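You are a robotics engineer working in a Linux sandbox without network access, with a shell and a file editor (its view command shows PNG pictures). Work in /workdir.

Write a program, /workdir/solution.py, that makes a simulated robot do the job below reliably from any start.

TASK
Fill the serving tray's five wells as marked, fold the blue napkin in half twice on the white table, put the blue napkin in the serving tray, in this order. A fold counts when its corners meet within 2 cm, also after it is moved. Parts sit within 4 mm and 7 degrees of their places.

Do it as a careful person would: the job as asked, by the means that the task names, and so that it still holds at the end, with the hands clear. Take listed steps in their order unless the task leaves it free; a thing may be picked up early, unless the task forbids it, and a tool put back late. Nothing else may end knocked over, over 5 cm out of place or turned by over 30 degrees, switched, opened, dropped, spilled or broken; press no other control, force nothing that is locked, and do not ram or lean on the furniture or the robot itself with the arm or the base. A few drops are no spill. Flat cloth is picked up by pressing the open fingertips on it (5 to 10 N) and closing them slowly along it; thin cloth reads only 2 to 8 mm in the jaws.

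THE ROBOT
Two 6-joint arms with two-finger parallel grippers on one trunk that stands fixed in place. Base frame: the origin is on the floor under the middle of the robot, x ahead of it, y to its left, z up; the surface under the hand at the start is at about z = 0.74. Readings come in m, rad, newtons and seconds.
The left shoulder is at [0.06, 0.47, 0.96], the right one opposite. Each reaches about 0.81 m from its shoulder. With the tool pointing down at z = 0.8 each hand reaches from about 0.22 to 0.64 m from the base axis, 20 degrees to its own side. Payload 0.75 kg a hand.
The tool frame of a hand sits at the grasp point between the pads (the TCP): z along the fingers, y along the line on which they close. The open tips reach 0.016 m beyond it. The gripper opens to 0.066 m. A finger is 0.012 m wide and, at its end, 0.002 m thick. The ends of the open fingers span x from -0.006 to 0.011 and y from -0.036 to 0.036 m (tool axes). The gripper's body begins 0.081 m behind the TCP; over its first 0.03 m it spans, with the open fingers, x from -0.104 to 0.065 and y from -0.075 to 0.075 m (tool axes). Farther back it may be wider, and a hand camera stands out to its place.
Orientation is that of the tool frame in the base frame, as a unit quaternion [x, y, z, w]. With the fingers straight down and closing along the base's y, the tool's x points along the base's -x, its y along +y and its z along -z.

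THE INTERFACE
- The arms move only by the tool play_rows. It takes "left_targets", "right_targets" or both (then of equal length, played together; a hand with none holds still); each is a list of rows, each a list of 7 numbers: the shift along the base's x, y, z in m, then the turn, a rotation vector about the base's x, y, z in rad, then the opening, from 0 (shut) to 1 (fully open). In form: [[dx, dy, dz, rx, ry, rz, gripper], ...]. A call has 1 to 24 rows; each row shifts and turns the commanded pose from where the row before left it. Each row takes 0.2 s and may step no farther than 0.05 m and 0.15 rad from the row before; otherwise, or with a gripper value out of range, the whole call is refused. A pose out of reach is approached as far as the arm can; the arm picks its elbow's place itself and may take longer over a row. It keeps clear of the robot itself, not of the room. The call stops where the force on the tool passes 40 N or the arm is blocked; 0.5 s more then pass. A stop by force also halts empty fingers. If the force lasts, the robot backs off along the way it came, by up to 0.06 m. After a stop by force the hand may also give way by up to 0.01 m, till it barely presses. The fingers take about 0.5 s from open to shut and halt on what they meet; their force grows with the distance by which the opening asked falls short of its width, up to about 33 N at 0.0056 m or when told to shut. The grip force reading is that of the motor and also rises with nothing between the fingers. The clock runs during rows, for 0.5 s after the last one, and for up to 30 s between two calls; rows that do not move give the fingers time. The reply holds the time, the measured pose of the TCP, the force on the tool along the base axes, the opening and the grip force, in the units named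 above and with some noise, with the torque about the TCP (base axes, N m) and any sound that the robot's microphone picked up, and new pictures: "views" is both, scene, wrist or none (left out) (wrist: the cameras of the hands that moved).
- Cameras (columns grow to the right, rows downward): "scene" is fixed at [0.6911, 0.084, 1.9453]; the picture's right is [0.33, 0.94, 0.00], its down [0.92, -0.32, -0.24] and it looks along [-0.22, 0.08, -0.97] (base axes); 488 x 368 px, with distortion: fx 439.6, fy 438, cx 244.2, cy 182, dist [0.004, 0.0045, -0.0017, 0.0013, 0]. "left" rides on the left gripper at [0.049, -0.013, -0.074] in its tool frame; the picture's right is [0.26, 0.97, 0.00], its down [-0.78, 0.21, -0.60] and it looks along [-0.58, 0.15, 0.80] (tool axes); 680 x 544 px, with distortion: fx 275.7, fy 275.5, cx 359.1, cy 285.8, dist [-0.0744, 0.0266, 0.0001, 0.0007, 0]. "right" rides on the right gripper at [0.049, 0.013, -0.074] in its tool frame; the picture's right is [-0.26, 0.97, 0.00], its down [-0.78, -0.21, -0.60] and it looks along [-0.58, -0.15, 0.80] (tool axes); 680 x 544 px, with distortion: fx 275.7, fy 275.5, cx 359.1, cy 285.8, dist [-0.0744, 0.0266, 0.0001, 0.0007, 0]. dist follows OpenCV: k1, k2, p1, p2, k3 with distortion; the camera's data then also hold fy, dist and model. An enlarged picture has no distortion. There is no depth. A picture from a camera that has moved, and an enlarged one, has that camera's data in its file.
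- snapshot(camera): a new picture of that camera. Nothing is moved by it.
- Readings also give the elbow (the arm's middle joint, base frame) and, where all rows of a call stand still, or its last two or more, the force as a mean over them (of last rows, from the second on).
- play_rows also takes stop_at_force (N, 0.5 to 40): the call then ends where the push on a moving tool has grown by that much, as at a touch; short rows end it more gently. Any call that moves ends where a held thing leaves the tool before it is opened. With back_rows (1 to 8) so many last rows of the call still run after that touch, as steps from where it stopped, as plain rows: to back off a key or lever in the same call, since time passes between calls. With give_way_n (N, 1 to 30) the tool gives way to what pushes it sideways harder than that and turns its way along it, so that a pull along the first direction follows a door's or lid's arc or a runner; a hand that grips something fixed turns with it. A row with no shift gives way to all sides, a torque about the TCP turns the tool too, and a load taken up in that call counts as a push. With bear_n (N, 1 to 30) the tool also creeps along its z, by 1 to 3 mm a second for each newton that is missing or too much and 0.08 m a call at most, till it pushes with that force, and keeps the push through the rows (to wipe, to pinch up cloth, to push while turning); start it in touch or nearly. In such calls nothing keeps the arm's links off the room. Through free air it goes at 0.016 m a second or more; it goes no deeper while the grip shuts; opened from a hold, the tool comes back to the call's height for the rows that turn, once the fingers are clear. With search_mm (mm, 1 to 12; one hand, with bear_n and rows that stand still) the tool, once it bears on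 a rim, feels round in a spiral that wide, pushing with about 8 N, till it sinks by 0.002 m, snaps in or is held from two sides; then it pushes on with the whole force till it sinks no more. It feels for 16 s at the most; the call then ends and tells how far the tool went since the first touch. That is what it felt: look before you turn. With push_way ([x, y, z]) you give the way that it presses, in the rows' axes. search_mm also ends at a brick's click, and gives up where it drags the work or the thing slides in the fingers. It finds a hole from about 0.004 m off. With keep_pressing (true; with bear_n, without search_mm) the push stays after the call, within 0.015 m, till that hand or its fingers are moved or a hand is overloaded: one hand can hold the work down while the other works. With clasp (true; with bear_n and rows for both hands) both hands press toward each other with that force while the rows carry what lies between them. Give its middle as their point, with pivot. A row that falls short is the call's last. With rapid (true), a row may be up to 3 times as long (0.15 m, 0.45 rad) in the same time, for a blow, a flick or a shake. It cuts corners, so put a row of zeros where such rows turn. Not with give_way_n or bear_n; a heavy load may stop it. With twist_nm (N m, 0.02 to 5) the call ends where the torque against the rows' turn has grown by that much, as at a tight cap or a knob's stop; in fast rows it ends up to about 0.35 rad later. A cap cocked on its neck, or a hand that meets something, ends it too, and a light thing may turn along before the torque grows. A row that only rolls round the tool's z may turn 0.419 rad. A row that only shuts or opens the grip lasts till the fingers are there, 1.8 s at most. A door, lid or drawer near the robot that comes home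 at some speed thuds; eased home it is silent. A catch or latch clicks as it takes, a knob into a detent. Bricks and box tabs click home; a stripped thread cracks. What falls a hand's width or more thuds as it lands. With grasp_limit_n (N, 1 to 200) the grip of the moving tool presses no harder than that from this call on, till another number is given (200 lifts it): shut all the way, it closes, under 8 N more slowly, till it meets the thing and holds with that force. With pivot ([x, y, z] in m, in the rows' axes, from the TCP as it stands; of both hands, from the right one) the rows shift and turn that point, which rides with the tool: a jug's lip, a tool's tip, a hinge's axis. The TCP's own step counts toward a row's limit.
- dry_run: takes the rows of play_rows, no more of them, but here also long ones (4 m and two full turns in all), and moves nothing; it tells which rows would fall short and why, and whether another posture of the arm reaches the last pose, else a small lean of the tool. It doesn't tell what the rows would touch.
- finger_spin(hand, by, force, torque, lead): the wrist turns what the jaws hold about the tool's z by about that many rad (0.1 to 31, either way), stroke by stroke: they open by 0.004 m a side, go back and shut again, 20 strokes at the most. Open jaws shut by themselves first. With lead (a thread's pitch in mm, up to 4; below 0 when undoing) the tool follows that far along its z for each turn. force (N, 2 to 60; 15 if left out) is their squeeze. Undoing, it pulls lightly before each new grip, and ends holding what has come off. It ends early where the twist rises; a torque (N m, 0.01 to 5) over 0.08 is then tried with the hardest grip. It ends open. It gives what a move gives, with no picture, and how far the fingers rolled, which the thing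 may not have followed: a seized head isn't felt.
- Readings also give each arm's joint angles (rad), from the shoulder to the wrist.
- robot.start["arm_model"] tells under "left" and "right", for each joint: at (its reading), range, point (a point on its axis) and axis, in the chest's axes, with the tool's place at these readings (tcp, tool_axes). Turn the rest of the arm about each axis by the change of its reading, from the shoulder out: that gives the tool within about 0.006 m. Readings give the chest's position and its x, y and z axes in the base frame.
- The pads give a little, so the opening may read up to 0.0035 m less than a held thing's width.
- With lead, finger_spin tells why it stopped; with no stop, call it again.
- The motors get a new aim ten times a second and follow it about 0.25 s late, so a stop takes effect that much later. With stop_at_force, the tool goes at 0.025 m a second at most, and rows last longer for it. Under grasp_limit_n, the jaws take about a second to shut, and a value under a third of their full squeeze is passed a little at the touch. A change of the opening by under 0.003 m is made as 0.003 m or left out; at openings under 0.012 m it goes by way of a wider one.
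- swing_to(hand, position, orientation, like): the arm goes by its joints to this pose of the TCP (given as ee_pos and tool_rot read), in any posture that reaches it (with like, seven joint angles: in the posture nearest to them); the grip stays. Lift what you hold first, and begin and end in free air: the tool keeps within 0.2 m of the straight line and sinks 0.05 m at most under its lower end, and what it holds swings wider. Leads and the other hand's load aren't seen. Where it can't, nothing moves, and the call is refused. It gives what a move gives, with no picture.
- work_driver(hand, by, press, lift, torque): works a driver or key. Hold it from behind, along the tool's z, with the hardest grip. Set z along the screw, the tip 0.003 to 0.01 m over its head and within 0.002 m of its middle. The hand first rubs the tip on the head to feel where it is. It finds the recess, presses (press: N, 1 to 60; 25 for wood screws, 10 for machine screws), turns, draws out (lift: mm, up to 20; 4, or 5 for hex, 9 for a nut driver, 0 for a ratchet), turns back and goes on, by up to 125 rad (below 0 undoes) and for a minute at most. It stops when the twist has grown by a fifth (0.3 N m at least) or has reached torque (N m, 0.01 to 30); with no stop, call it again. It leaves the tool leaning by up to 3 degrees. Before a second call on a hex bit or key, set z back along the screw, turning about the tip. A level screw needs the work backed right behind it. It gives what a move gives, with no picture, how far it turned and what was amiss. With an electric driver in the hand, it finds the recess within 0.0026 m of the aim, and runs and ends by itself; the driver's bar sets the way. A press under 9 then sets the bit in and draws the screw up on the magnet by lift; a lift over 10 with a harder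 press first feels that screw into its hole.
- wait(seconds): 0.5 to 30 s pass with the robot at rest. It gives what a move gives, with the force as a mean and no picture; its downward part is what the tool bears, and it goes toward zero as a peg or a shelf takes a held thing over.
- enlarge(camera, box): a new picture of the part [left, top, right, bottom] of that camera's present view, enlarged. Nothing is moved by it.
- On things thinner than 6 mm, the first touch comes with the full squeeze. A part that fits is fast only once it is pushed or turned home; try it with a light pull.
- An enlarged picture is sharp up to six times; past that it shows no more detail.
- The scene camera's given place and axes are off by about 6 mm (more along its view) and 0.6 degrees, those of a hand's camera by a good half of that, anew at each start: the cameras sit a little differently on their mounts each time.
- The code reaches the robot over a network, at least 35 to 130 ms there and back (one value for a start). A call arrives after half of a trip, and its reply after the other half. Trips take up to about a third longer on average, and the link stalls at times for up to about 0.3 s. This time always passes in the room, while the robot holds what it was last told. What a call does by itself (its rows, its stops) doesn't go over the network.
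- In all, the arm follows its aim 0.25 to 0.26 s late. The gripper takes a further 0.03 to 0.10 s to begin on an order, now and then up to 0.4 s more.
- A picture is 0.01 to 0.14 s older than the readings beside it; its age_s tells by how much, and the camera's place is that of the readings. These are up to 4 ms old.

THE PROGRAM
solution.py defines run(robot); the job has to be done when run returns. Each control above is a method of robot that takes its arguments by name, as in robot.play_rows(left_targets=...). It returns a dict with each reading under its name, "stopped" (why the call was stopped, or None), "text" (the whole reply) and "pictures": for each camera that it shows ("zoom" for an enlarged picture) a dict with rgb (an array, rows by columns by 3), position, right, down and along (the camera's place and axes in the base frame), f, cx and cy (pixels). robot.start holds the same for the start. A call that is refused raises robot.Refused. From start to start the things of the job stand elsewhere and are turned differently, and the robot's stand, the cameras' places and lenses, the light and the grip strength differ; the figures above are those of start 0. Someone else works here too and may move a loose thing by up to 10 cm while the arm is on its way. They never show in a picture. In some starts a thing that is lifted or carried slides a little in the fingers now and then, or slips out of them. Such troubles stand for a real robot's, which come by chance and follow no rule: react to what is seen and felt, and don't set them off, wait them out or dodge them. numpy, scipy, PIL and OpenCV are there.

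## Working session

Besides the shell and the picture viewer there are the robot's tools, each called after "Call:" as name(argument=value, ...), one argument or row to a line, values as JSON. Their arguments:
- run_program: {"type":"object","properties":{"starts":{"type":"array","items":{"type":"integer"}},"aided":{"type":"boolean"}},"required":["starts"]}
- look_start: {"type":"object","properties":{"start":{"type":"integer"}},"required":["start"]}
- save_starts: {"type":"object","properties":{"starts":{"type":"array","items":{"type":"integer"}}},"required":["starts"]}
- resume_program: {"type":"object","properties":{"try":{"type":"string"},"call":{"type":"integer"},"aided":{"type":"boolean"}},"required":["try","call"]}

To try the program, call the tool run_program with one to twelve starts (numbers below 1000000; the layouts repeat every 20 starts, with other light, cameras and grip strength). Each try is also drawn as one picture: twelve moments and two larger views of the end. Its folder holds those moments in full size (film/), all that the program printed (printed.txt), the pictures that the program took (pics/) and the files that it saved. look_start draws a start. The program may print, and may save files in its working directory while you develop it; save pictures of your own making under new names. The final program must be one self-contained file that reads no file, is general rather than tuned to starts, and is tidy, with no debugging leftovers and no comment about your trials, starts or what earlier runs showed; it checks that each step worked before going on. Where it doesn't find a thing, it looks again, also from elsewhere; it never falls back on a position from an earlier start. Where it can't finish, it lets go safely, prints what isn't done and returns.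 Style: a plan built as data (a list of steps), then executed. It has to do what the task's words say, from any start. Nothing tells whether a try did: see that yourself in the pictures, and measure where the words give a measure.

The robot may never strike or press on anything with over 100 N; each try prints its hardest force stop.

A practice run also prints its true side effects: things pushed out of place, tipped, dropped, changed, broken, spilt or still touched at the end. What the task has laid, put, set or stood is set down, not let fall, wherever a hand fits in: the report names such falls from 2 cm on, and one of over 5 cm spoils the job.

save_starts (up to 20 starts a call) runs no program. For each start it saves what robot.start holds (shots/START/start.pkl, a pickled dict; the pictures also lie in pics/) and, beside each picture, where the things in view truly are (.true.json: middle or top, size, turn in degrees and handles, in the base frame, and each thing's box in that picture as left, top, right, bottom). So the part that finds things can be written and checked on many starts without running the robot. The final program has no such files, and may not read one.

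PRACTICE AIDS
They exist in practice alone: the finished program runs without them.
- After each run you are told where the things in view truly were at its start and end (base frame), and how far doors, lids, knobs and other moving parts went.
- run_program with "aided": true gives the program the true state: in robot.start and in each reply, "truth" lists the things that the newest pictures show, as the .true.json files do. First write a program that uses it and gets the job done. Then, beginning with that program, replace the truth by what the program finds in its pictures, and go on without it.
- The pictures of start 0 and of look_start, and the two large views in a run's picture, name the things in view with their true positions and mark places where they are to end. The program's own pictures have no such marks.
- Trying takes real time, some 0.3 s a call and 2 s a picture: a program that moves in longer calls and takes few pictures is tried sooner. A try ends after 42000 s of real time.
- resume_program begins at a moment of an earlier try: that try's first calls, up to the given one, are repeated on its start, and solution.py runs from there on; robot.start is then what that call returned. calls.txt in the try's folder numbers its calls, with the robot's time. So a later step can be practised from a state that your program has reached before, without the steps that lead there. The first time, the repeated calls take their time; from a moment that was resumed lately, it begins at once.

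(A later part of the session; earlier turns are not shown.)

Call:
run_program(
  starts=[580,581,582,583,584,585,586,587,588,589,590,591],
)

```text
start 580: the program ran to its end; ended at 333 s after 174 calls; force stops 0; side effects: none; picture: runs/133_start580/film.png
truly, at the start (base frame, m): serving tray middle [0.568, 0.34, 0.756], turned 86.0 degrees; juice glass middle [0.585, 0.424, 0.786], turned 86.0 degrees; green dip pot middle [0.676, 0.372, 0.769], turned 86.0 degrees; yellow butter pot middle [0.668, 0.272, 0.767], turned 86.0 degrees; white salt shaker middle [0.571, 0.245, 0.773], turned 86.0 degrees; black pepper shaker middle [0.578, 0.329, 0.773], turned 86.0 degrees; blue napkin middle [0.445, -0.02, 0.74], its own corners [[0.261, 0.169, 0.741], [0.259, -0.194, 0.741], [0.62, -0.203, 0.741], [0.622, 0.161, 0.741]], 100% lying open; white table top [0.52, 0.13, 0.74], turned -90.0 degrees; serving tray top [0.61, 0.337, 0.746], turned 86.0 degrees
truly, at the end (base frame, m): serving tray middle [0.568, 0.34, 0.756], turned 86.0 degrees; juice glass middle [0.433, 0.238, 0.798], turned 62.0 degrees; green dip pot middle [0.438, 0.307, 0.781], turned 119.0 degrees; yellow butter pot middle [0.443, 0.371, 0.779], turned 73.0 degrees; white salt shaker middle [0.445, 0.422, 0.785], turned 98.0 degrees; black pepper shaker middle [0.45, 0.469, 0.785], turned 98.0 degrees; blue napkin middle [0.622, 0.34, 0.749], its own corners [[0.709, 0.255, 0.75], [0.715, 0.253, 0.747], [0.711, 0.252, 0.748], [0.701, 0.255, 0.749]], 27% lying open; white table top [0.52, 0.13, 0.74], turned -90.0 degrees; serving tray top [0.61, 0.337, 0.746], turned 86.0 degrees; yellow screw cap middle [0.28, -0.493, 0.757], turned 0.0 degrees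; blue screw cap middle [0.28, -0.558, 0.757], turned 0.0 degrees; red screw cap middle [0.28, -0.428, 0.757], turned 0.0 degrees; green screw cap middle [0.28, -0.623, 0.757], turned 0.0 degrees; white dripper middle [0.355, -0.501, 0.76], turned 0.0 degrees; white dripper middle [0.355, -0.549, 0.76], turned 0.0 degrees; white dripper middle [0.355, -0.453, 0.76], turned 0.0 degrees
Done: find the tray and its parts.
Done: stand the butter pot in its well.
Done: stand the dip pot in its well.
Done: stand the salt shaker in its well.
Done: stand the pepper shaker in its well.
Done: stand the juice glass in its well.
Done: fold the napkin in half.
Done: take the folded napkin's open corner.
Done: fold the napkin in half again.
Done: lay the napkin in the tray.
Done: see that the salt shaker still stands upright.
Done: see that the pepper shaker still stands upright.
Done: check the filled tray.

start 581: the program ran to its end; ended at 462 s after 240 calls; force stops 0; side effects: none; picture: runs/133_start581/film.png
truly, at the start (base frame, m): serving tray middle [0.503, 0.396, 0.756], turned -98.0 degrees; juice glass middle [0.481, 0.313, 0.786], turned -98.0 degrees; green dip pot middle [0.393, 0.371, 0.769], turned -98.0 degrees; yellow butter pot middle [0.407, 0.47, 0.767], turned -98.0 degrees; white salt shaker middle [0.506, 0.492, 0.773], turned -98.0 degrees; black pepper shaker middle [0.494, 0.407, 0.773], turned -98.0 degrees; blue napkin middle [0.485, -0.081, 0.74], its own corners [[0.329, 0.131, 0.741], [0.28, -0.227, 0.741], [0.633, -0.286, 0.741], [0.685, 0.074, 0.741]], 100% lying open; white table top [0.52, 0.13, 0.74], turned -90.0 degrees; serving tray top [0.462, 0.402, 0.746], turned -98.0 degrees
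truly, at the end (base frame, m): serving tray middle [0.503, 0.396, 0.756], turned -98.0 degrees; juice glass middle [0.646, 0.49, 0.798], turned -103.0 degrees; green dip pot middle [0.636, 0.421, 0.781], turned -100.0 degrees; yellow butter pot middle [0.628, 0.358, 0.779], turned -99.0 degrees; white salt shaker middle [0.619, 0.305, 0.785], turned -100.0 degrees; black pepper shaker middle [0.614, 0.258, 0.785], turned -132.0 degrees; blue napkin middle [0.469, 0.403, 0.749], its own corners [[0.374, 0.33, 0.749], [0.369, 0.33, 0.747], [0.367, 0.329, 0.748], [0.372, 0.341, 0.749]], 26% lying open; white table top [0.52, 0.13, 0.74], turned -90.0 degrees; serving tray top [0.462, 0.402, 0.746], turned -98.0 degrees; yellow screw cap middle [0.28, -0.493, 0.757], turned 0.0 degrees; blue screw cap middle [0.28, -0.558, 0.757], turned 0.0 degrees; red screw cap middle [0.28, -0.428, 0.757], turned 0.0 degrees; white dripper middle [0.355, -0.501, 0.76], turned 0.0 degrees; white dripper middle [0.355, -0.453, 0.76], turned 0.0 degrees; white dripper middle [0.355, -0.549, 0.76], turned 0.0 degrees; dripper stand middle [0.355, -0.525, 0.748], turned -90.0 degrees
Done: find the tray and its parts.
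Done: stand the butter pot in its well.
Done: stand the dip pot in its well.
Trying again: the salt shaker or the tray has moved.
Trying again: the salt shaker or the tray has moved.
Done: stand the salt shaker in its well.
Trying again: the pepper shaker or the tray has moved.
Done: stand the pepper shaker in its well.
Trying again: the juice glass is caught on the rim.
Done: stand the juice glass in its well.
Done: fold the napkin in half.
Done: take the folded napkin's open corner.
Done: fold the napkin in half again.
Done: lay the napkin in the tray.
Done: see that the salt shaker still stands upright.
Done: see that the pepper shaker still stands upright.
Done: check the filled tray.

start 582: the program ran to its end; ended at 329 s after 180 calls; force stops 0; side effects: none; picture: runs/133_start582/film.png
truly, at the start (base frame, m): serving tray middle [0.565, 0.343, 0.756], turned -88.0 degrees; juice glass middle [0.557, 0.258, 0.786], turned -88.0 degrees; green dip pot middle [0.461, 0.3, 0.769], turned -88.0 degrees; yellow butter pot middle [0.458, 0.4, 0.767], turned -88.0 degrees; white salt shaker middle [0.552, 0.438, 0.773], turned -88.0 degrees; black pepper shaker middle [0.554, 0.353, 0.773], turned -88.0 degrees; blue napkin middle [0.442, -0.074, 0.74], its own corners [[0.27, 0.125, 0.741], [0.247, -0.237, 0.741], [0.606, -0.266, 0.741], [0.628, 0.096, 0.741]], 100% lying open; white table top [0.52, 0.13, 0.74], turned -90.0 degrees; serving tray top [0.523, 0.342, 0.746], turned -88.0 degrees; red screw cap middle [0.28, -0.428, 0.757], turned 0.0 degrees
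truly, at the end (base frame, m): serving tray middle [0.564, 0.344, 0.756], turned -88.0 degrees; juice glass middle [0.688, 0.459, 0.798], turned -77.0 degrees; green dip pot middle [0.691, 0.389, 0.781], turned -85.0 degrees; yellow butter pot middle [0.693, 0.327, 0.779], turned -157.0 degrees; white salt shaker middle [0.694, 0.275, 0.785], turned -100.0 degrees; black pepper shaker middle [0.696, 0.227, 0.785], turned -82.0 degrees; blue napkin middle [0.529, 0.339, 0.749], its own corners [[0.447, 0.248, 0.749], [0.443, 0.244, 0.747], [0.445, 0.25, 0.748], [0.447, 0.258, 0.749]], 26% lying open; white table top [0.52, 0.13, 0.74], turned -90.0 degrees; serving tray top [0.523, 0.342, 0.746], turned -88.0 degrees; yellow screw cap middle [0.28, -0.493, 0.757], turned 0.0 degrees; red screw cap middle [0.28, -0.428, 0.757], turned 0.0 degrees; blue screw cap middle [0.28, -0.558, 0.757], turned 0.0 degrees; white dripper middle [0.355, -0.501, 0.76], turned 0.0 degrees; white dripper middle [0.355, -0.453, 0.76], turned 0.0 degrees; white dripper middle [0.355, -0.549, 0.76], turned 0.0 degrees; green screw cap middle [0.28, -0.623, 0.757], turned 0.0 degrees
Done: find the tray and its parts.
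Done: stand the butter pot in its well.
Done: stand the dip pot in its well.
Done: stand the salt shaker in its well.
Trying again: the pepper shaker is caught on the rim.
Done: stand the pepper shaker in its well.
Done: stand the juice glass in its well.
Done: fold the napkin in half.
Done: take the folded napkin's open corner.
Done: fold the napkin in half again.
Done: lay the napkin in the tray.
Done: see that the salt shaker still stands upright.
Done: see that the pepper shaker still stands upright.
Done: check the filled tray.

start 583: the program ran to its end; ended at 404 s after 204 calls; force stops 0; side effects: none; picture: runs/133_start583/film.png
truly, at the start (base frame, m): serving tray middle [0.558, 0.372, 0.756], turned -77.0 degrees; juice glass middle [0.567, 0.287, 0.786], turned -77.0 degrees; green dip pot middle [0.464, 0.31, 0.769], turned -77.0 degrees; yellow butter pot middle [0.442, 0.408, 0.767], turned -77.0 degrees; white salt shaker middle [0.527, 0.463, 0.773], turned -77.0 degrees; black pepper shaker middle [0.546, 0.38, 0.773], turned -77.0 degrees; blue napkin middle [0.495, -0.02, 0.74], its own corners [[0.311, 0.169, 0.741], [0.309, -0.194, 0.741], [0.67, -0.203, 0.741], [0.672, 0.161, 0.741]], 100% lying open; white table top [0.57, 0.13, 0.74], turned -90.0 degrees; serving tray top [0.517, 0.363, 0.746], turned -77.0 degrees
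truly, at the end (base frame, m): serving tray middle [0.558, 0.372, 0.756], turned -77.0 degrees; juice glass middle [0.658, 0.51, 0.798], turned -60.0 degrees; green dip pot middle [0.674, 0.442, 0.781], turned 56.0 degrees; yellow butter pot middle [0.688, 0.38, 0.779], turned 45.0 degrees; white salt shaker middle [0.697, 0.329, 0.785], turned -106.0 degrees; black pepper shaker middle [0.71, 0.283, 0.785], turned -77.0 degrees; blue napkin middle [0.526, 0.362, 0.749], its own corners [[0.468, 0.256, 0.749], [0.463, 0.254, 0.747], [0.46, 0.255, 0.747], [0.46, 0.269, 0.749]], 27% lying open; white table top [0.57, 0.13, 0.74], turned -90.0 degrees; serving tray top [0.517, 0.363, 0.746], turned -77.0 degrees; yellow screw cap middle [0.33, -0.493, 0.757], turned 0.0 degrees; blue screw cap middle [0.33, -0.558, 0.757], turned 0.0 degrees; red screw cap middle [0.33, -0.428, 0.757], turned 0.0 degrees; green screw cap middle [0.33, -0.623, 0.757], turned 0.0 degrees; white dripper middle [0.405, -0.501, 0.76], turned 0.0 degrees; white dripper middle [0.405, -0.549, 0.76], turned 0.0 degrees; white dripper middle [0.405, -0.453, 0.76], turned 0.0 degrees
Done: find the tray and its parts.
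Done: stand the butter pot in its well.
Done: stand the dip pot in its well.
Done: stand the salt shaker in its well.
Done: stand the pepper shaker in its well.
Trying again: the juice glass or the tray has moved.
Trying again: the juice glass or the tray has moved.
Done: stand the juice glass in its well.
Done: fold the napkin in half.
Done: take the folded napkin's open corner.
Done: fold the napkin in half again.
Done: lay the napkin in the tray.
Done: see that the salt shaker still stands upright.
Done: see that the pepper shaker still stands upright.
Done: check the filled tray.

start 584: the program ran to its end; ended at 355 s after 198 calls; force stops 0; side effects: none; picture: runs/133_start584/film.png
truly, at the start (base frame, m): serving tray middle [0.465, 0.354, 0.756], turned -94.0 degrees; juice glass middle [0.45, 0.27, 0.786], turned -94.0 degrees; green dip pot middle [0.358, 0.321, 0.769], turned -94.0 degrees; yellow butter pot middle [0.364, 0.421, 0.767], turned -94.0 degrees; white salt shaker middle [0.461, 0.45, 0.773], turned -94.0 degrees; black pepper shaker middle [0.456, 0.365, 0.773], turned -94.0 degrees; blue napkin middle [0.477, -0.009, 0.74], its own corners [[0.269, 0.152, 0.741], [0.318, -0.206, 0.741], [0.675, -0.165, 0.741], [0.626, 0.194, 0.741]], 100% lying open; white table top [0.57, 0.13, 0.74], turned -90.0 degrees; serving tray top [0.424, 0.357, 0.746], turned -94.0 degrees; red screw cap middle [0.33, -0.428, 0.757], turned 0.0 degrees
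truly, at the end (base frame, m): serving tray middle [0.465, 0.354, 0.756], turned -94.0 degrees; juice glass middle [0.599, 0.457, 0.798], turned -70.0 degrees; green dip pot middle [0.595, 0.389, 0.781], turned -117.0 degrees; yellow butter pot middle [0.592, 0.326, 0.779], turned -92.0 degrees; white salt shaker middle [0.587, 0.273, 0.785], turned -105.0 degrees; black pepper shaker middle [0.586, 0.225, 0.785], turned -106.0 degrees; blue napkin middle [0.424, 0.349, 0.749], its own corners [[0.337, 0.264, 0.748], [0.328, 0.262, 0.747], [0.329, 0.267, 0.748], [0.336, 0.277, 0.749]], 27% lying open; white table top [0.57, 0.13, 0.74], turned -90.0 degrees; serving tray top [0.424, 0.357, 0.746], turned -94.0 degrees; yellow screw cap middle [0.33, -0.493, 0.757], turned 0.0 degrees; blue screw cap middle [0.33, -0.558, 0.757], turned 0.0 degrees; red screw cap middle [0.33, -0.428, 0.757], turned 0.0 degrees; green screw cap middle [0.33, -0.623, 0.757], turned 0.0 degrees; white dripper middle [0.405, -0.501, 0.76], turned 0.0 degrees; white dripper middle [0.405, -0.453, 0.76], turned 0.0 degrees; white dripper middle [0.405, -0.549, 0.76], turned 0.0 degrees
Done: find the tray and its parts.
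Done: stand the butter pot in its well.
Done: stand the dip pot in its well.
Done: stand the salt shaker in its well.
Trying again: the pepper shaker is caught on the rim.
Done: stand the pepper shaker in its well.
Done: stand the juice glass in its well.
Done: fold the napkin in half.
Done: take the folded napkin's open corner.
Done: fold the napkin in half again.
Done: lay the napkin in the tray.
Done: see that the salt shaker still stands upright.
Done: see that the pepper shaker still stands upright.
Done: check the filled tray.

start 585: the program ran to its end; ended at 310 s after 161 calls; force stops 0; side effects: none; picture: runs/133_start585/film.png
truly, at the start (base frame, m): serving tray middle [0.476, 0.392, 0.756], turned 81.0 degrees; juice glass middle [0.499, 0.475, 0.786], turned 81.0 degrees; green dip pot middle [0.586, 0.416, 0.769], turned 81.0 degrees; yellow butter pot middle [0.57, 0.317, 0.767], turned 81.0 degrees; white salt shaker middle [0.471, 0.297, 0.773], turned 81.0 degrees; black pepper shaker middle [0.484, 0.381, 0.773], turned 81.0 degrees; blue napkin middle [0.479, -0.053, 0.74], its own corners [[0.296, 0.136, 0.741], [0.293, -0.227, 0.741], [0.653, -0.236, 0.741], [0.656, 0.127, 0.741]], 100% lying open; white table top [0.57, 0.13, 0.74], turned -90.0 degrees; serving tray top [0.517, 0.386, 0.746], turned 81.0 degrees
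truly, at the end (base frame, m): serving tray middle [0.476, 0.393, 0.756], turned 81.0 degrees; juice glass middle [0.331, 0.303, 0.798], turned 42.0 degrees; green dip pot middle [0.342, 0.37, 0.781], turned 70.0 degrees; yellow butter pot middle [0.353, 0.433, 0.779], turned 93.0 degrees; white salt shaker middle [0.361, 0.486, 0.785], turned 106.0 degrees; black pepper shaker middle [0.369, 0.531, 0.785], turned 105.0 degrees; blue napkin middle [0.519, 0.387, 0.749], its own corners [[0.583, 0.284, 0.75], [0.589, 0.28, 0.747], [0.585, 0.279, 0.748], [0.574, 0.286, 0.749]], 27% lying open; white table top [0.57, 0.13, 0.74], turned -90.0 degrees; serving tray top [0.517, 0.386, 0.746], turned 81.0 degrees; yellow screw cap middle [0.33, -0.493, 0.757], turned 0.0 degrees; blue screw cap middle [0.33, -0.558, 0.757], turned 0.0 degrees; red screw cap middle [0.33, -0.428, 0.757], turned 0.0 degrees; green screw cap middle [0.33, -0.623, 0.757], turned 0.0 degrees; white dripper middle [0.405, -0.501, 0.76], turned 0.0 degrees; white dripper middle [0.405, -0.549, 0.76], turned 0.0 degrees; dripper stand middle [0.405, -0.525, 0.748], turned -90.0 degrees
Done: find the tray and its parts.
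Done: stand the butter pot in its well.
Done: stand the dip pot in its well.
Done: stand the salt shaker in its well.
Done: stand the pepper shaker in its well.
Done: stand the juice glass in its well.
Done: fold the napkin in half.
Done: take the folded napkin's open corner.
Done: fold the napkin in half again.
Done: lay the napkin in the tray.
Done: see that the salt shaker still stands upright.
Done: see that the pepper shaker still stands upright.
Done: check the filled tray.

start 586: the program ran to its end; ended at 350 s after 177 calls; force stops 0; side effects: none; picture: runs/133_start586/film.png
truly, at the start (base frame, m): serving tray middle [0.495, 0.377, 0.756], turned -93.0 degrees; juice glass middle [0.481, 0.293, 0.786], turned -93.0 degrees; green dip pot middle [0.388, 0.342, 0.769], turned -93.0 degrees; yellow butter pot middle [0.392, 0.442, 0.767], turned -93.0 degrees; white salt shaker middle [0.489, 0.472, 0.773], turned -93.0 degrees; black pepper shaker middle [0.485, 0.387, 0.773], turned -93.0 degrees; blue napkin middle [0.468, 0.057, 0.741], its own corners [[0.271, 0.231, 0.741], [0.298, -0.131, 0.741], [0.656, -0.11, 0.741], [0.628, 0.22, 0.777]], 100% lying open; white table top [0.52, 0.18, 0.74], turned -90.0 degrees; serving tray top [0.453, 0.379, 0.746], turned -93.0 degrees; red screw cap middle [0.28, -0.378, 0.757], turned 0.0 degrees
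truly, at the end (base frame, m): serving tray middle [0.495, 0.377, 0.756], turned -93.0 degrees; juice glass middle [0.629, 0.482, 0.798], turned -58.0 degrees; green dip pot middle [0.626, 0.414, 0.781], turned -93.0 degrees; yellow butter pot middle [0.622, 0.35, 0.779], turned -117.0 degrees; white salt shaker middle [0.619, 0.297, 0.785], turned -103.0 degrees; black pepper shaker middle [0.617, 0.25, 0.785], turned -116.0 degrees; blue napkin middle [0.462, 0.368, 0.749], its own corners [[0.38, 0.278, 0.747], [0.366, 0.283, 0.747], [0.367, 0.287, 0.748], [0.378, 0.292, 0.749]], 27% lying open; white table top [0.52, 0.18, 0.74], turned -90.0 degrees; serving tray top [0.453, 0.379, 0.746], turned -93.0 degrees; blue screw cap middle [0.28, -0.508, 0.757], turned 0.0 degrees; yellow screw cap middle [0.28, -0.443, 0.757], turned 0.0 degrees; green screw cap middle [0.28, -0.573, 0.757], turned 0.0 degrees; red screw cap middle [0.28, -0.378, 0.757], turned 0.0 degrees; white dripper middle [0.355, -0.499, 0.76], turned 0.0 degrees; white dripper middle [0.355, -0.547, 0.76], turned 0.0 degrees; dripper stand middle [0.355, -0.475, 0.748], turned -90.0 degrees
Done: find the tray and its parts.
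Done: stand the butter pot in its well.
Done: stand the dip pot in its well.
Done: stand the salt shaker in its well.
Done: stand the pepper shaker in its well.
Done: stand the juice glass in its well.
Done: fold the napkin in half.
Done: take the folded napkin's open corner.
Done: fold the napkin in half again.
Done: lay the napkin in the tray.
Done: see that the salt shaker still stands upright.
Done: see that the pepper shaker still stands upright.
Done: check the filled tray.

start 587: the program ran to its end; ended at 322 s after 170 calls; force stops 0; side effects: none; picture: runs/133_start587/film.png
truly, at the start (base frame, m): serving tray middle [0.461, 0.385, 0.756], turned 177.0 degrees; juice glass middle [0.377, 0.399, 0.786], turned 177.0 degrees; green dip pot middle [0.427, 0.492, 0.769], turned 177.0 degrees; yellow butter pot middle [0.526, 0.487, 0.767], turned 177.0 degrees; white salt shaker middle [0.557, 0.39, 0.773], turned 177.0 degrees; black pepper shaker middle [0.472, 0.394, 0.773], turned 177.0 degrees; blue napkin middle [0.481, -0.078, 0.74], its own corners [[0.306, 0.119, 0.741], [0.288, -0.244, 0.741], [0.647, -0.268, 0.741], [0.665, 0.094, 0.741]], 100% lying open; white table top [0.57, 0.13, 0.74], turned -90.0 degrees; serving tray top [0.463, 0.426, 0.746], turned 177.0 degrees
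truly, at the end (base frame, m): serving tray middle [0.461, 0.385, 0.756], turned 177.0 degrees; juice glass middle [0.567, 0.252, 0.798], turned 165.0 degrees; green dip pot middle [0.497, 0.255, 0.781], turned 153.0 degrees; yellow butter pot middle [0.435, 0.257, 0.779], turned 141.0 degrees; white salt shaker middle [0.38, 0.26, 0.785], turned 153.0 degrees; black pepper shaker middle [0.334, 0.262, 0.785], turned 152.0 degrees; blue napkin middle [0.47, 0.416, 0.749], its own corners [[0.393, 0.322, 0.749], [0.384, 0.327, 0.747], [0.382, 0.329, 0.747], [0.388, 0.332, 0.749]], 27% lying open; white table top [0.57, 0.13, 0.74], turned -90.0 degrees; serving tray top [0.463, 0.426, 0.746], turned 177.0 degrees; yellow screw cap middle [0.33, -0.493, 0.757], turned 0.0 degrees; red screw cap middle [0.33, -0.428, 0.757], turned 0.0 degrees; blue screw cap middle [0.33, -0.558, 0.757], turned 0.0 degrees; green screw cap middle [0.33, -0.623, 0.757], turned 0.0 degrees; white dripper middle [0.405, -0.501, 0.76], turned 0.0 degrees; white dripper middle [0.405, -0.453, 0.76], turned 0.0 degrees; white dripper middle [0.405, -0.549, 0.76], turned 0.0 degrees
Done: find the tray and its parts.
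Done: stand the butter pot in its well.
Done: stand the dip pot in its well.
Done: stand the salt shaker in its well.
Done: stand the pepper shaker in its well.
Done: stand the juice glass in its well.
Done: fold the napkin in half.
Done: take the folded napkin's open corner.
Done: fold the napkin in half again.
Done: lay the napkin in the tray.
Done: see that the salt shaker still stands upright.
Done: see that the pepper shaker still stands upright.
Done: check the filled tray.

start 588: the program ran to its end; ended at 309 s after 169 calls; force stops 0; side effects: none; picture: runs/133_start588/film.png
truly, at the start (base frame, m): serving tray middle [0.453, 0.354, 0.756], turned -94.0 degrees; juice glass middle [0.437, 0.27, 0.786], turned -94.0 degrees; green dip pot middle [0.346, 0.321, 0.769], turned -94.0 degrees; yellow butter pot middle [0.352, 0.421, 0.767], turned -94.0 degrees; white salt shaker middle [0.449, 0.45, 0.773], turned -94.0 degrees; black pepper shaker middle [0.444, 0.365, 0.773], turned -94.0 degrees; blue napkin middle [0.424, -0.084, 0.74], its own corners [[0.265, 0.126, 0.741], [0.219, -0.234, 0.741], [0.575, -0.287, 0.741], [0.621, 0.074, 0.741]], 100% lying open; white table top [0.52, 0.08, 0.74], turned -90.0 degrees; serving tray top [0.412, 0.357, 0.746], turned -94.0 degrees
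truly, at the end (base frame, m): serving tray middle [0.453, 0.354, 0.756], turned -94.0 degrees; juice glass middle [0.587, 0.458, 0.798], turned -69.0 degrees; green dip pot middle [0.583, 0.388, 0.781], turned -117.0 degrees; yellow butter pot middle [0.58, 0.325, 0.779], turned -94.0 degrees; white salt shaker middle [0.575, 0.273, 0.785], turned -106.0 degrees; black pepper shaker middle [0.571, 0.226, 0.785], turned -92.0 degrees; blue napkin middle [0.399, 0.37, 0.749], its own corners [[0.306, 0.31, 0.755], [0.294, 0.3, 0.747], [0.292, 0.306, 0.763], [0.296, 0.316, 0.76]], 27% lying open; white table top [0.52, 0.08, 0.74], turned -90.0 degrees; serving tray top [0.412, 0.357, 0.746], turned -94.0 degrees; red screw cap middle [0.28, -0.478, 0.757], turned 0.0 degrees; yellow screw cap middle [0.28, -0.543, 0.757], turned 0.0 degrees; blue screw cap middle [0.28, -0.608, 0.757], turned 0.0 degrees; white dripper middle [0.355, -0.503, 0.76], turned 0.0 degrees; white dripper middle [0.355, -0.551, 0.76], turned 0.0 degrees; white dripper middle [0.355, -0.599, 0.76], turned 0.0 degrees; dripper stand middle [0.355, -0.575, 0.748], turned -90.0 degrees
Done: find the tray and its parts.
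Done: stand the butter pot in its well.
Done: stand the dip pot in its well.
Done: stand the salt shaker in its well.
Done: stand the pepper shaker in its well.
Done: stand the juice glass in its well.
Done: fold the napkin in half.
Done: take the folded napkin's open corner.
Done: fold the napkin in half again.
Done: lay the napkin in the tray.
Done: see that the salt shaker still stands upright.
Done: see that the pepper shaker still stands upright.
Done: check the filled tray.

start 589: the program ran to its end; ended at 332 s after 177 calls; force stops 0; side effects: none; picture: runs/133_start589/film.png
truly, at the start (base frame, m): serving tray middle [0.446, 0.347, 0.756], turned -91.0 degrees; juice glass middle [0.434, 0.262, 0.786], turned -91.0 degrees; green dip pot middle [0.34, 0.309, 0.769], turned -91.0 degrees; yellow butter pot middle [0.342, 0.409, 0.767], turned -91.0 degrees; white salt shaker middle [0.438, 0.442, 0.773], turned -91.0 degrees; black pepper shaker middle [0.436, 0.357, 0.773], turned -91.0 degrees; blue napkin middle [0.462, -0.107, 0.74], its own corners [[0.293, 0.095, 0.741], [0.264, -0.267, 0.741], [0.623, -0.302, 0.741], [0.651, 0.06, 0.741]], 100% lying open; white table top [0.52, 0.08, 0.74], turned -90.0 degrees; serving tray top [0.405, 0.348, 0.746], turned -91.0 degrees
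truly, at the end (base frame, m): serving tray middle [0.446, 0.347, 0.756], turned -91.0 degrees; juice glass middle [0.577, 0.456, 0.798], turned -66.0 degrees; green dip pot middle [0.576, 0.387, 0.781], turned -29.0 degrees; yellow butter pot middle [0.574, 0.325, 0.779], turned -90.0 degrees; white salt shaker middle [0.574, 0.27, 0.785], turned -103.0 degrees; black pepper shaker middle [0.57, 0.224, 0.785], turned -91.0 degrees; blue napkin middle [0.414, 0.347, 0.749], its own corners [[0.33, 0.261, 0.749], [0.325, 0.255, 0.747], [0.325, 0.259, 0.748], [0.328, 0.271, 0.749]], 27% lying open; white table top [0.52, 0.08, 0.74], turned -90.0 degrees; serving tray top [0.405, 0.348, 0.746], turned -91.0 degrees; red screw cap middle [0.28, -0.478, 0.757], turned 0.0 degrees; yellow screw cap middle [0.28, -0.543, 0.757], turned 0.0 degrees; blue screw cap middle [0.28, -0.608, 0.757], turned 0.0 degrees; white dripper middle [0.355, -0.503, 0.76], turned 0.0 degrees; white dripper middle [0.355, -0.551, 0.76], turned 0.0 degrees; white dripper middle [0.355, -0.599, 0.76], turned 0.0 degrees; dripper stand middle [0.355, -0.575, 0.748], turned -90.0 degrees
Done: find the tray and its parts.
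Done: stand the butter pot in its well.
Done: stand the dip pot in its well.
Done: stand the salt shaker in its well.
Trying again: the pepper shaker or the tray has moved.
Done: stand the pepper shaker in its well.
Done: stand the juice glass in its well.
Done: fold the napkin in half.
Done: take the folded napkin's open corner.
Done: fold the napkin in half again.
Done: lay the napkin in the tray.
Done: see that the salt shaker still stands upright.
Done: see that the pepper shaker still stands upright.
Done: check the filled tray.

start 590: the program ran to its end; ended at 407 s after 221 calls; force stops 0; side effects: none; picture: runs/133_start590/film.png
truly, at the start (base frame, m): serving tray middle [0.608, 0.373, 0.756], turned -12.0 degrees; juice glass middle [0.69, 0.347, 0.786], turned -12.0 degrees; green dip pot middle [0.627, 0.263, 0.769], turned -12.0 degrees; yellow butter pot middle [0.529, 0.283, 0.767], turned -12.0 degrees; white salt shaker middle [0.513, 0.383, 0.773], turned -12.0 degrees; black pepper shaker middle [0.597, 0.366, 0.773], turned -12.0 degrees; blue napkin middle [0.506, -0.069, 0.74], its own corners [[0.336, 0.132, 0.741], [0.309, -0.229, 0.741], [0.667, -0.263, 0.741], [0.695, 0.099, 0.741]], 100% lying open; white table top [0.57, 0.13, 0.74], turned -90.0 degrees; serving tray top [0.6, 0.333, 0.746], turned -12.0 degrees
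truly, at the end (base frame, m): serving tray middle [0.605, 0.374, 0.756], turned -11.0 degrees; juice glass middle [0.52, 0.522, 0.798], turned -11.0 degrees; green dip pot middle [0.587, 0.508, 0.781], turned 25.0 degrees; yellow butter pot middle [0.649, 0.497, 0.779], turned 71.0 degrees; white salt shaker middle [0.702, 0.485, 0.785], turned 31.0 degrees; black pepper shaker middle [0.748, 0.476, 0.785], turned -17.0 degrees; blue napkin middle [0.601, 0.325, 0.749], its own corners [[0.512, 0.243, 0.748], [0.503, 0.243, 0.747], [0.503, 0.246, 0.747], [0.511, 0.253, 0.749]], 27% lying open; white table top [0.57, 0.13, 0.74], turned -90.0 degrees; serving tray top [0.597, 0.333, 0.746], turned -11.0 degrees; yellow screw cap middle [0.33, -0.493, 0.757], turned 0.0 degrees; red screw cap middle [0.33, -0.428, 0.757], turned 0.0 degrees; blue screw cap middle [0.33, -0.558, 0.757], turned 0.0 degrees; white dripper middle [0.405, -0.501, 0.76], turned 0.0 degrees; white dripper middle [0.405, -0.453, 0.76], turned 0.0 degrees; green screw cap middle [0.33, -0.623, 0.757], turned 0.0 degrees; white dripper middle [0.405, -0.549, 0.76], turned 0.0 degrees
Done: find the tray and its parts.
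Done: stand the butter pot in its well.
Done: stand the dip pot in its well.
Done: stand the salt shaker in its well.
Trying again: the pepper shaker is caught on the rim.
Trying again: the pepper shaker is caught on the rim.
Done: stand the pepper shaker in its well.
Done: stand the juice glass in its well.
Done: fold the napkin in half.
Done: take the folded napkin's open corner.
Done: fold the napkin in half again.
Done: lay the napkin in the tray.
Done: see that the salt shaker still stands upright.
Done: see that the pepper shaker still stands upright.
Done: check the filled tray.

start 591: the program ran to its end; ended at 285 s after 151 calls; force stops 0; side effects: none; picture: runs/133_start591/film.png
truly, at the start (base frame, m): serving tray middle [0.527, 0.384, 0.756], turned 85.0 degrees; juice glass middle [0.544, 0.468, 0.786], turned 85.0 degrees; green dip pot middle [0.635, 0.415, 0.769], turned 85.0 degrees; yellow butter pot middle [0.627, 0.316, 0.767], turned 85.0 degrees; white salt shaker middle [0.529, 0.289, 0.773], turned 85.0 degrees; black pepper shaker middle [0.536, 0.373, 0.773], turned 85.0 degrees; blue napkin middle [0.467, -0.003, 0.74], its own corners [[0.259, 0.158, 0.741], [0.308, -0.202, 0.741], [0.665, -0.159, 0.741], [0.616, 0.201, 0.741]], 100% lying open; white table top [0.52, 0.18, 0.74], turned -90.0 degrees; serving tray top [0.569, 0.381, 0.746], turned 85.0 degrees
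truly, at the end (base frame, m): serving tray middle [0.527, 0.384, 0.756], turned 85.0 degrees; juice glass middle [0.392, 0.283, 0.798], turned 48.0 degrees; green dip pot middle [0.397, 0.351, 0.781], turned 49.0 degrees; yellow butter pot middle [0.401, 0.414, 0.779], turned 100.0 degrees; white salt shaker middle [0.407, 0.467, 0.785], turned 109.0 degrees; black pepper shaker middle [0.411, 0.515, 0.785], turned 98.0 degrees; blue napkin middle [0.579, 0.387, 0.75], its own corners [[0.664, 0.299, 0.748], [0.667, 0.295, 0.747], [0.658, 0.295, 0.748], [0.654, 0.298, 0.749]], 26% lying open; white table top [0.52, 0.18, 0.74], turned -90.0 degrees; serving tray top [0.569, 0.381, 0.746], turned 85.0 degrees; blue screw cap middle [0.28, -0.508, 0.757], turned 0.0 degrees; yellow screw cap middle [0.28, -0.443, 0.757], turned 0.0 degrees; green screw cap middle [0.28, -0.573, 0.757], turned 0.0 degrees; white dripper middle [0.355, -0.499, 0.76], turned 0.0 degrees; red screw cap middle [0.28, -0.378, 0.757], turned 0.0 degrees; white dripper middle [0.355, -0.547, 0.76], turned 0.0 degrees; white dripper middle [0.355, -0.451, 0.76], turned 0.0 degrees
Done: find the tray and its parts.
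Done: stand the butter pot in its well.
Done: stand the dip pot in its well.
Done: stand the salt shaker in its well.
Done: stand the pepper shaker in its well.
Done: stand the juice glass in its well.
Done: fold the napkin in half.
Done: take the folded napkin's open corner.
Done: fold the napkin in half again.
Done: lay the napkin in the tray.
Done: see that the salt shaker still stands upright.
Done: see that the pepper shaker still stands upright.
Done: check the filled tray.
```

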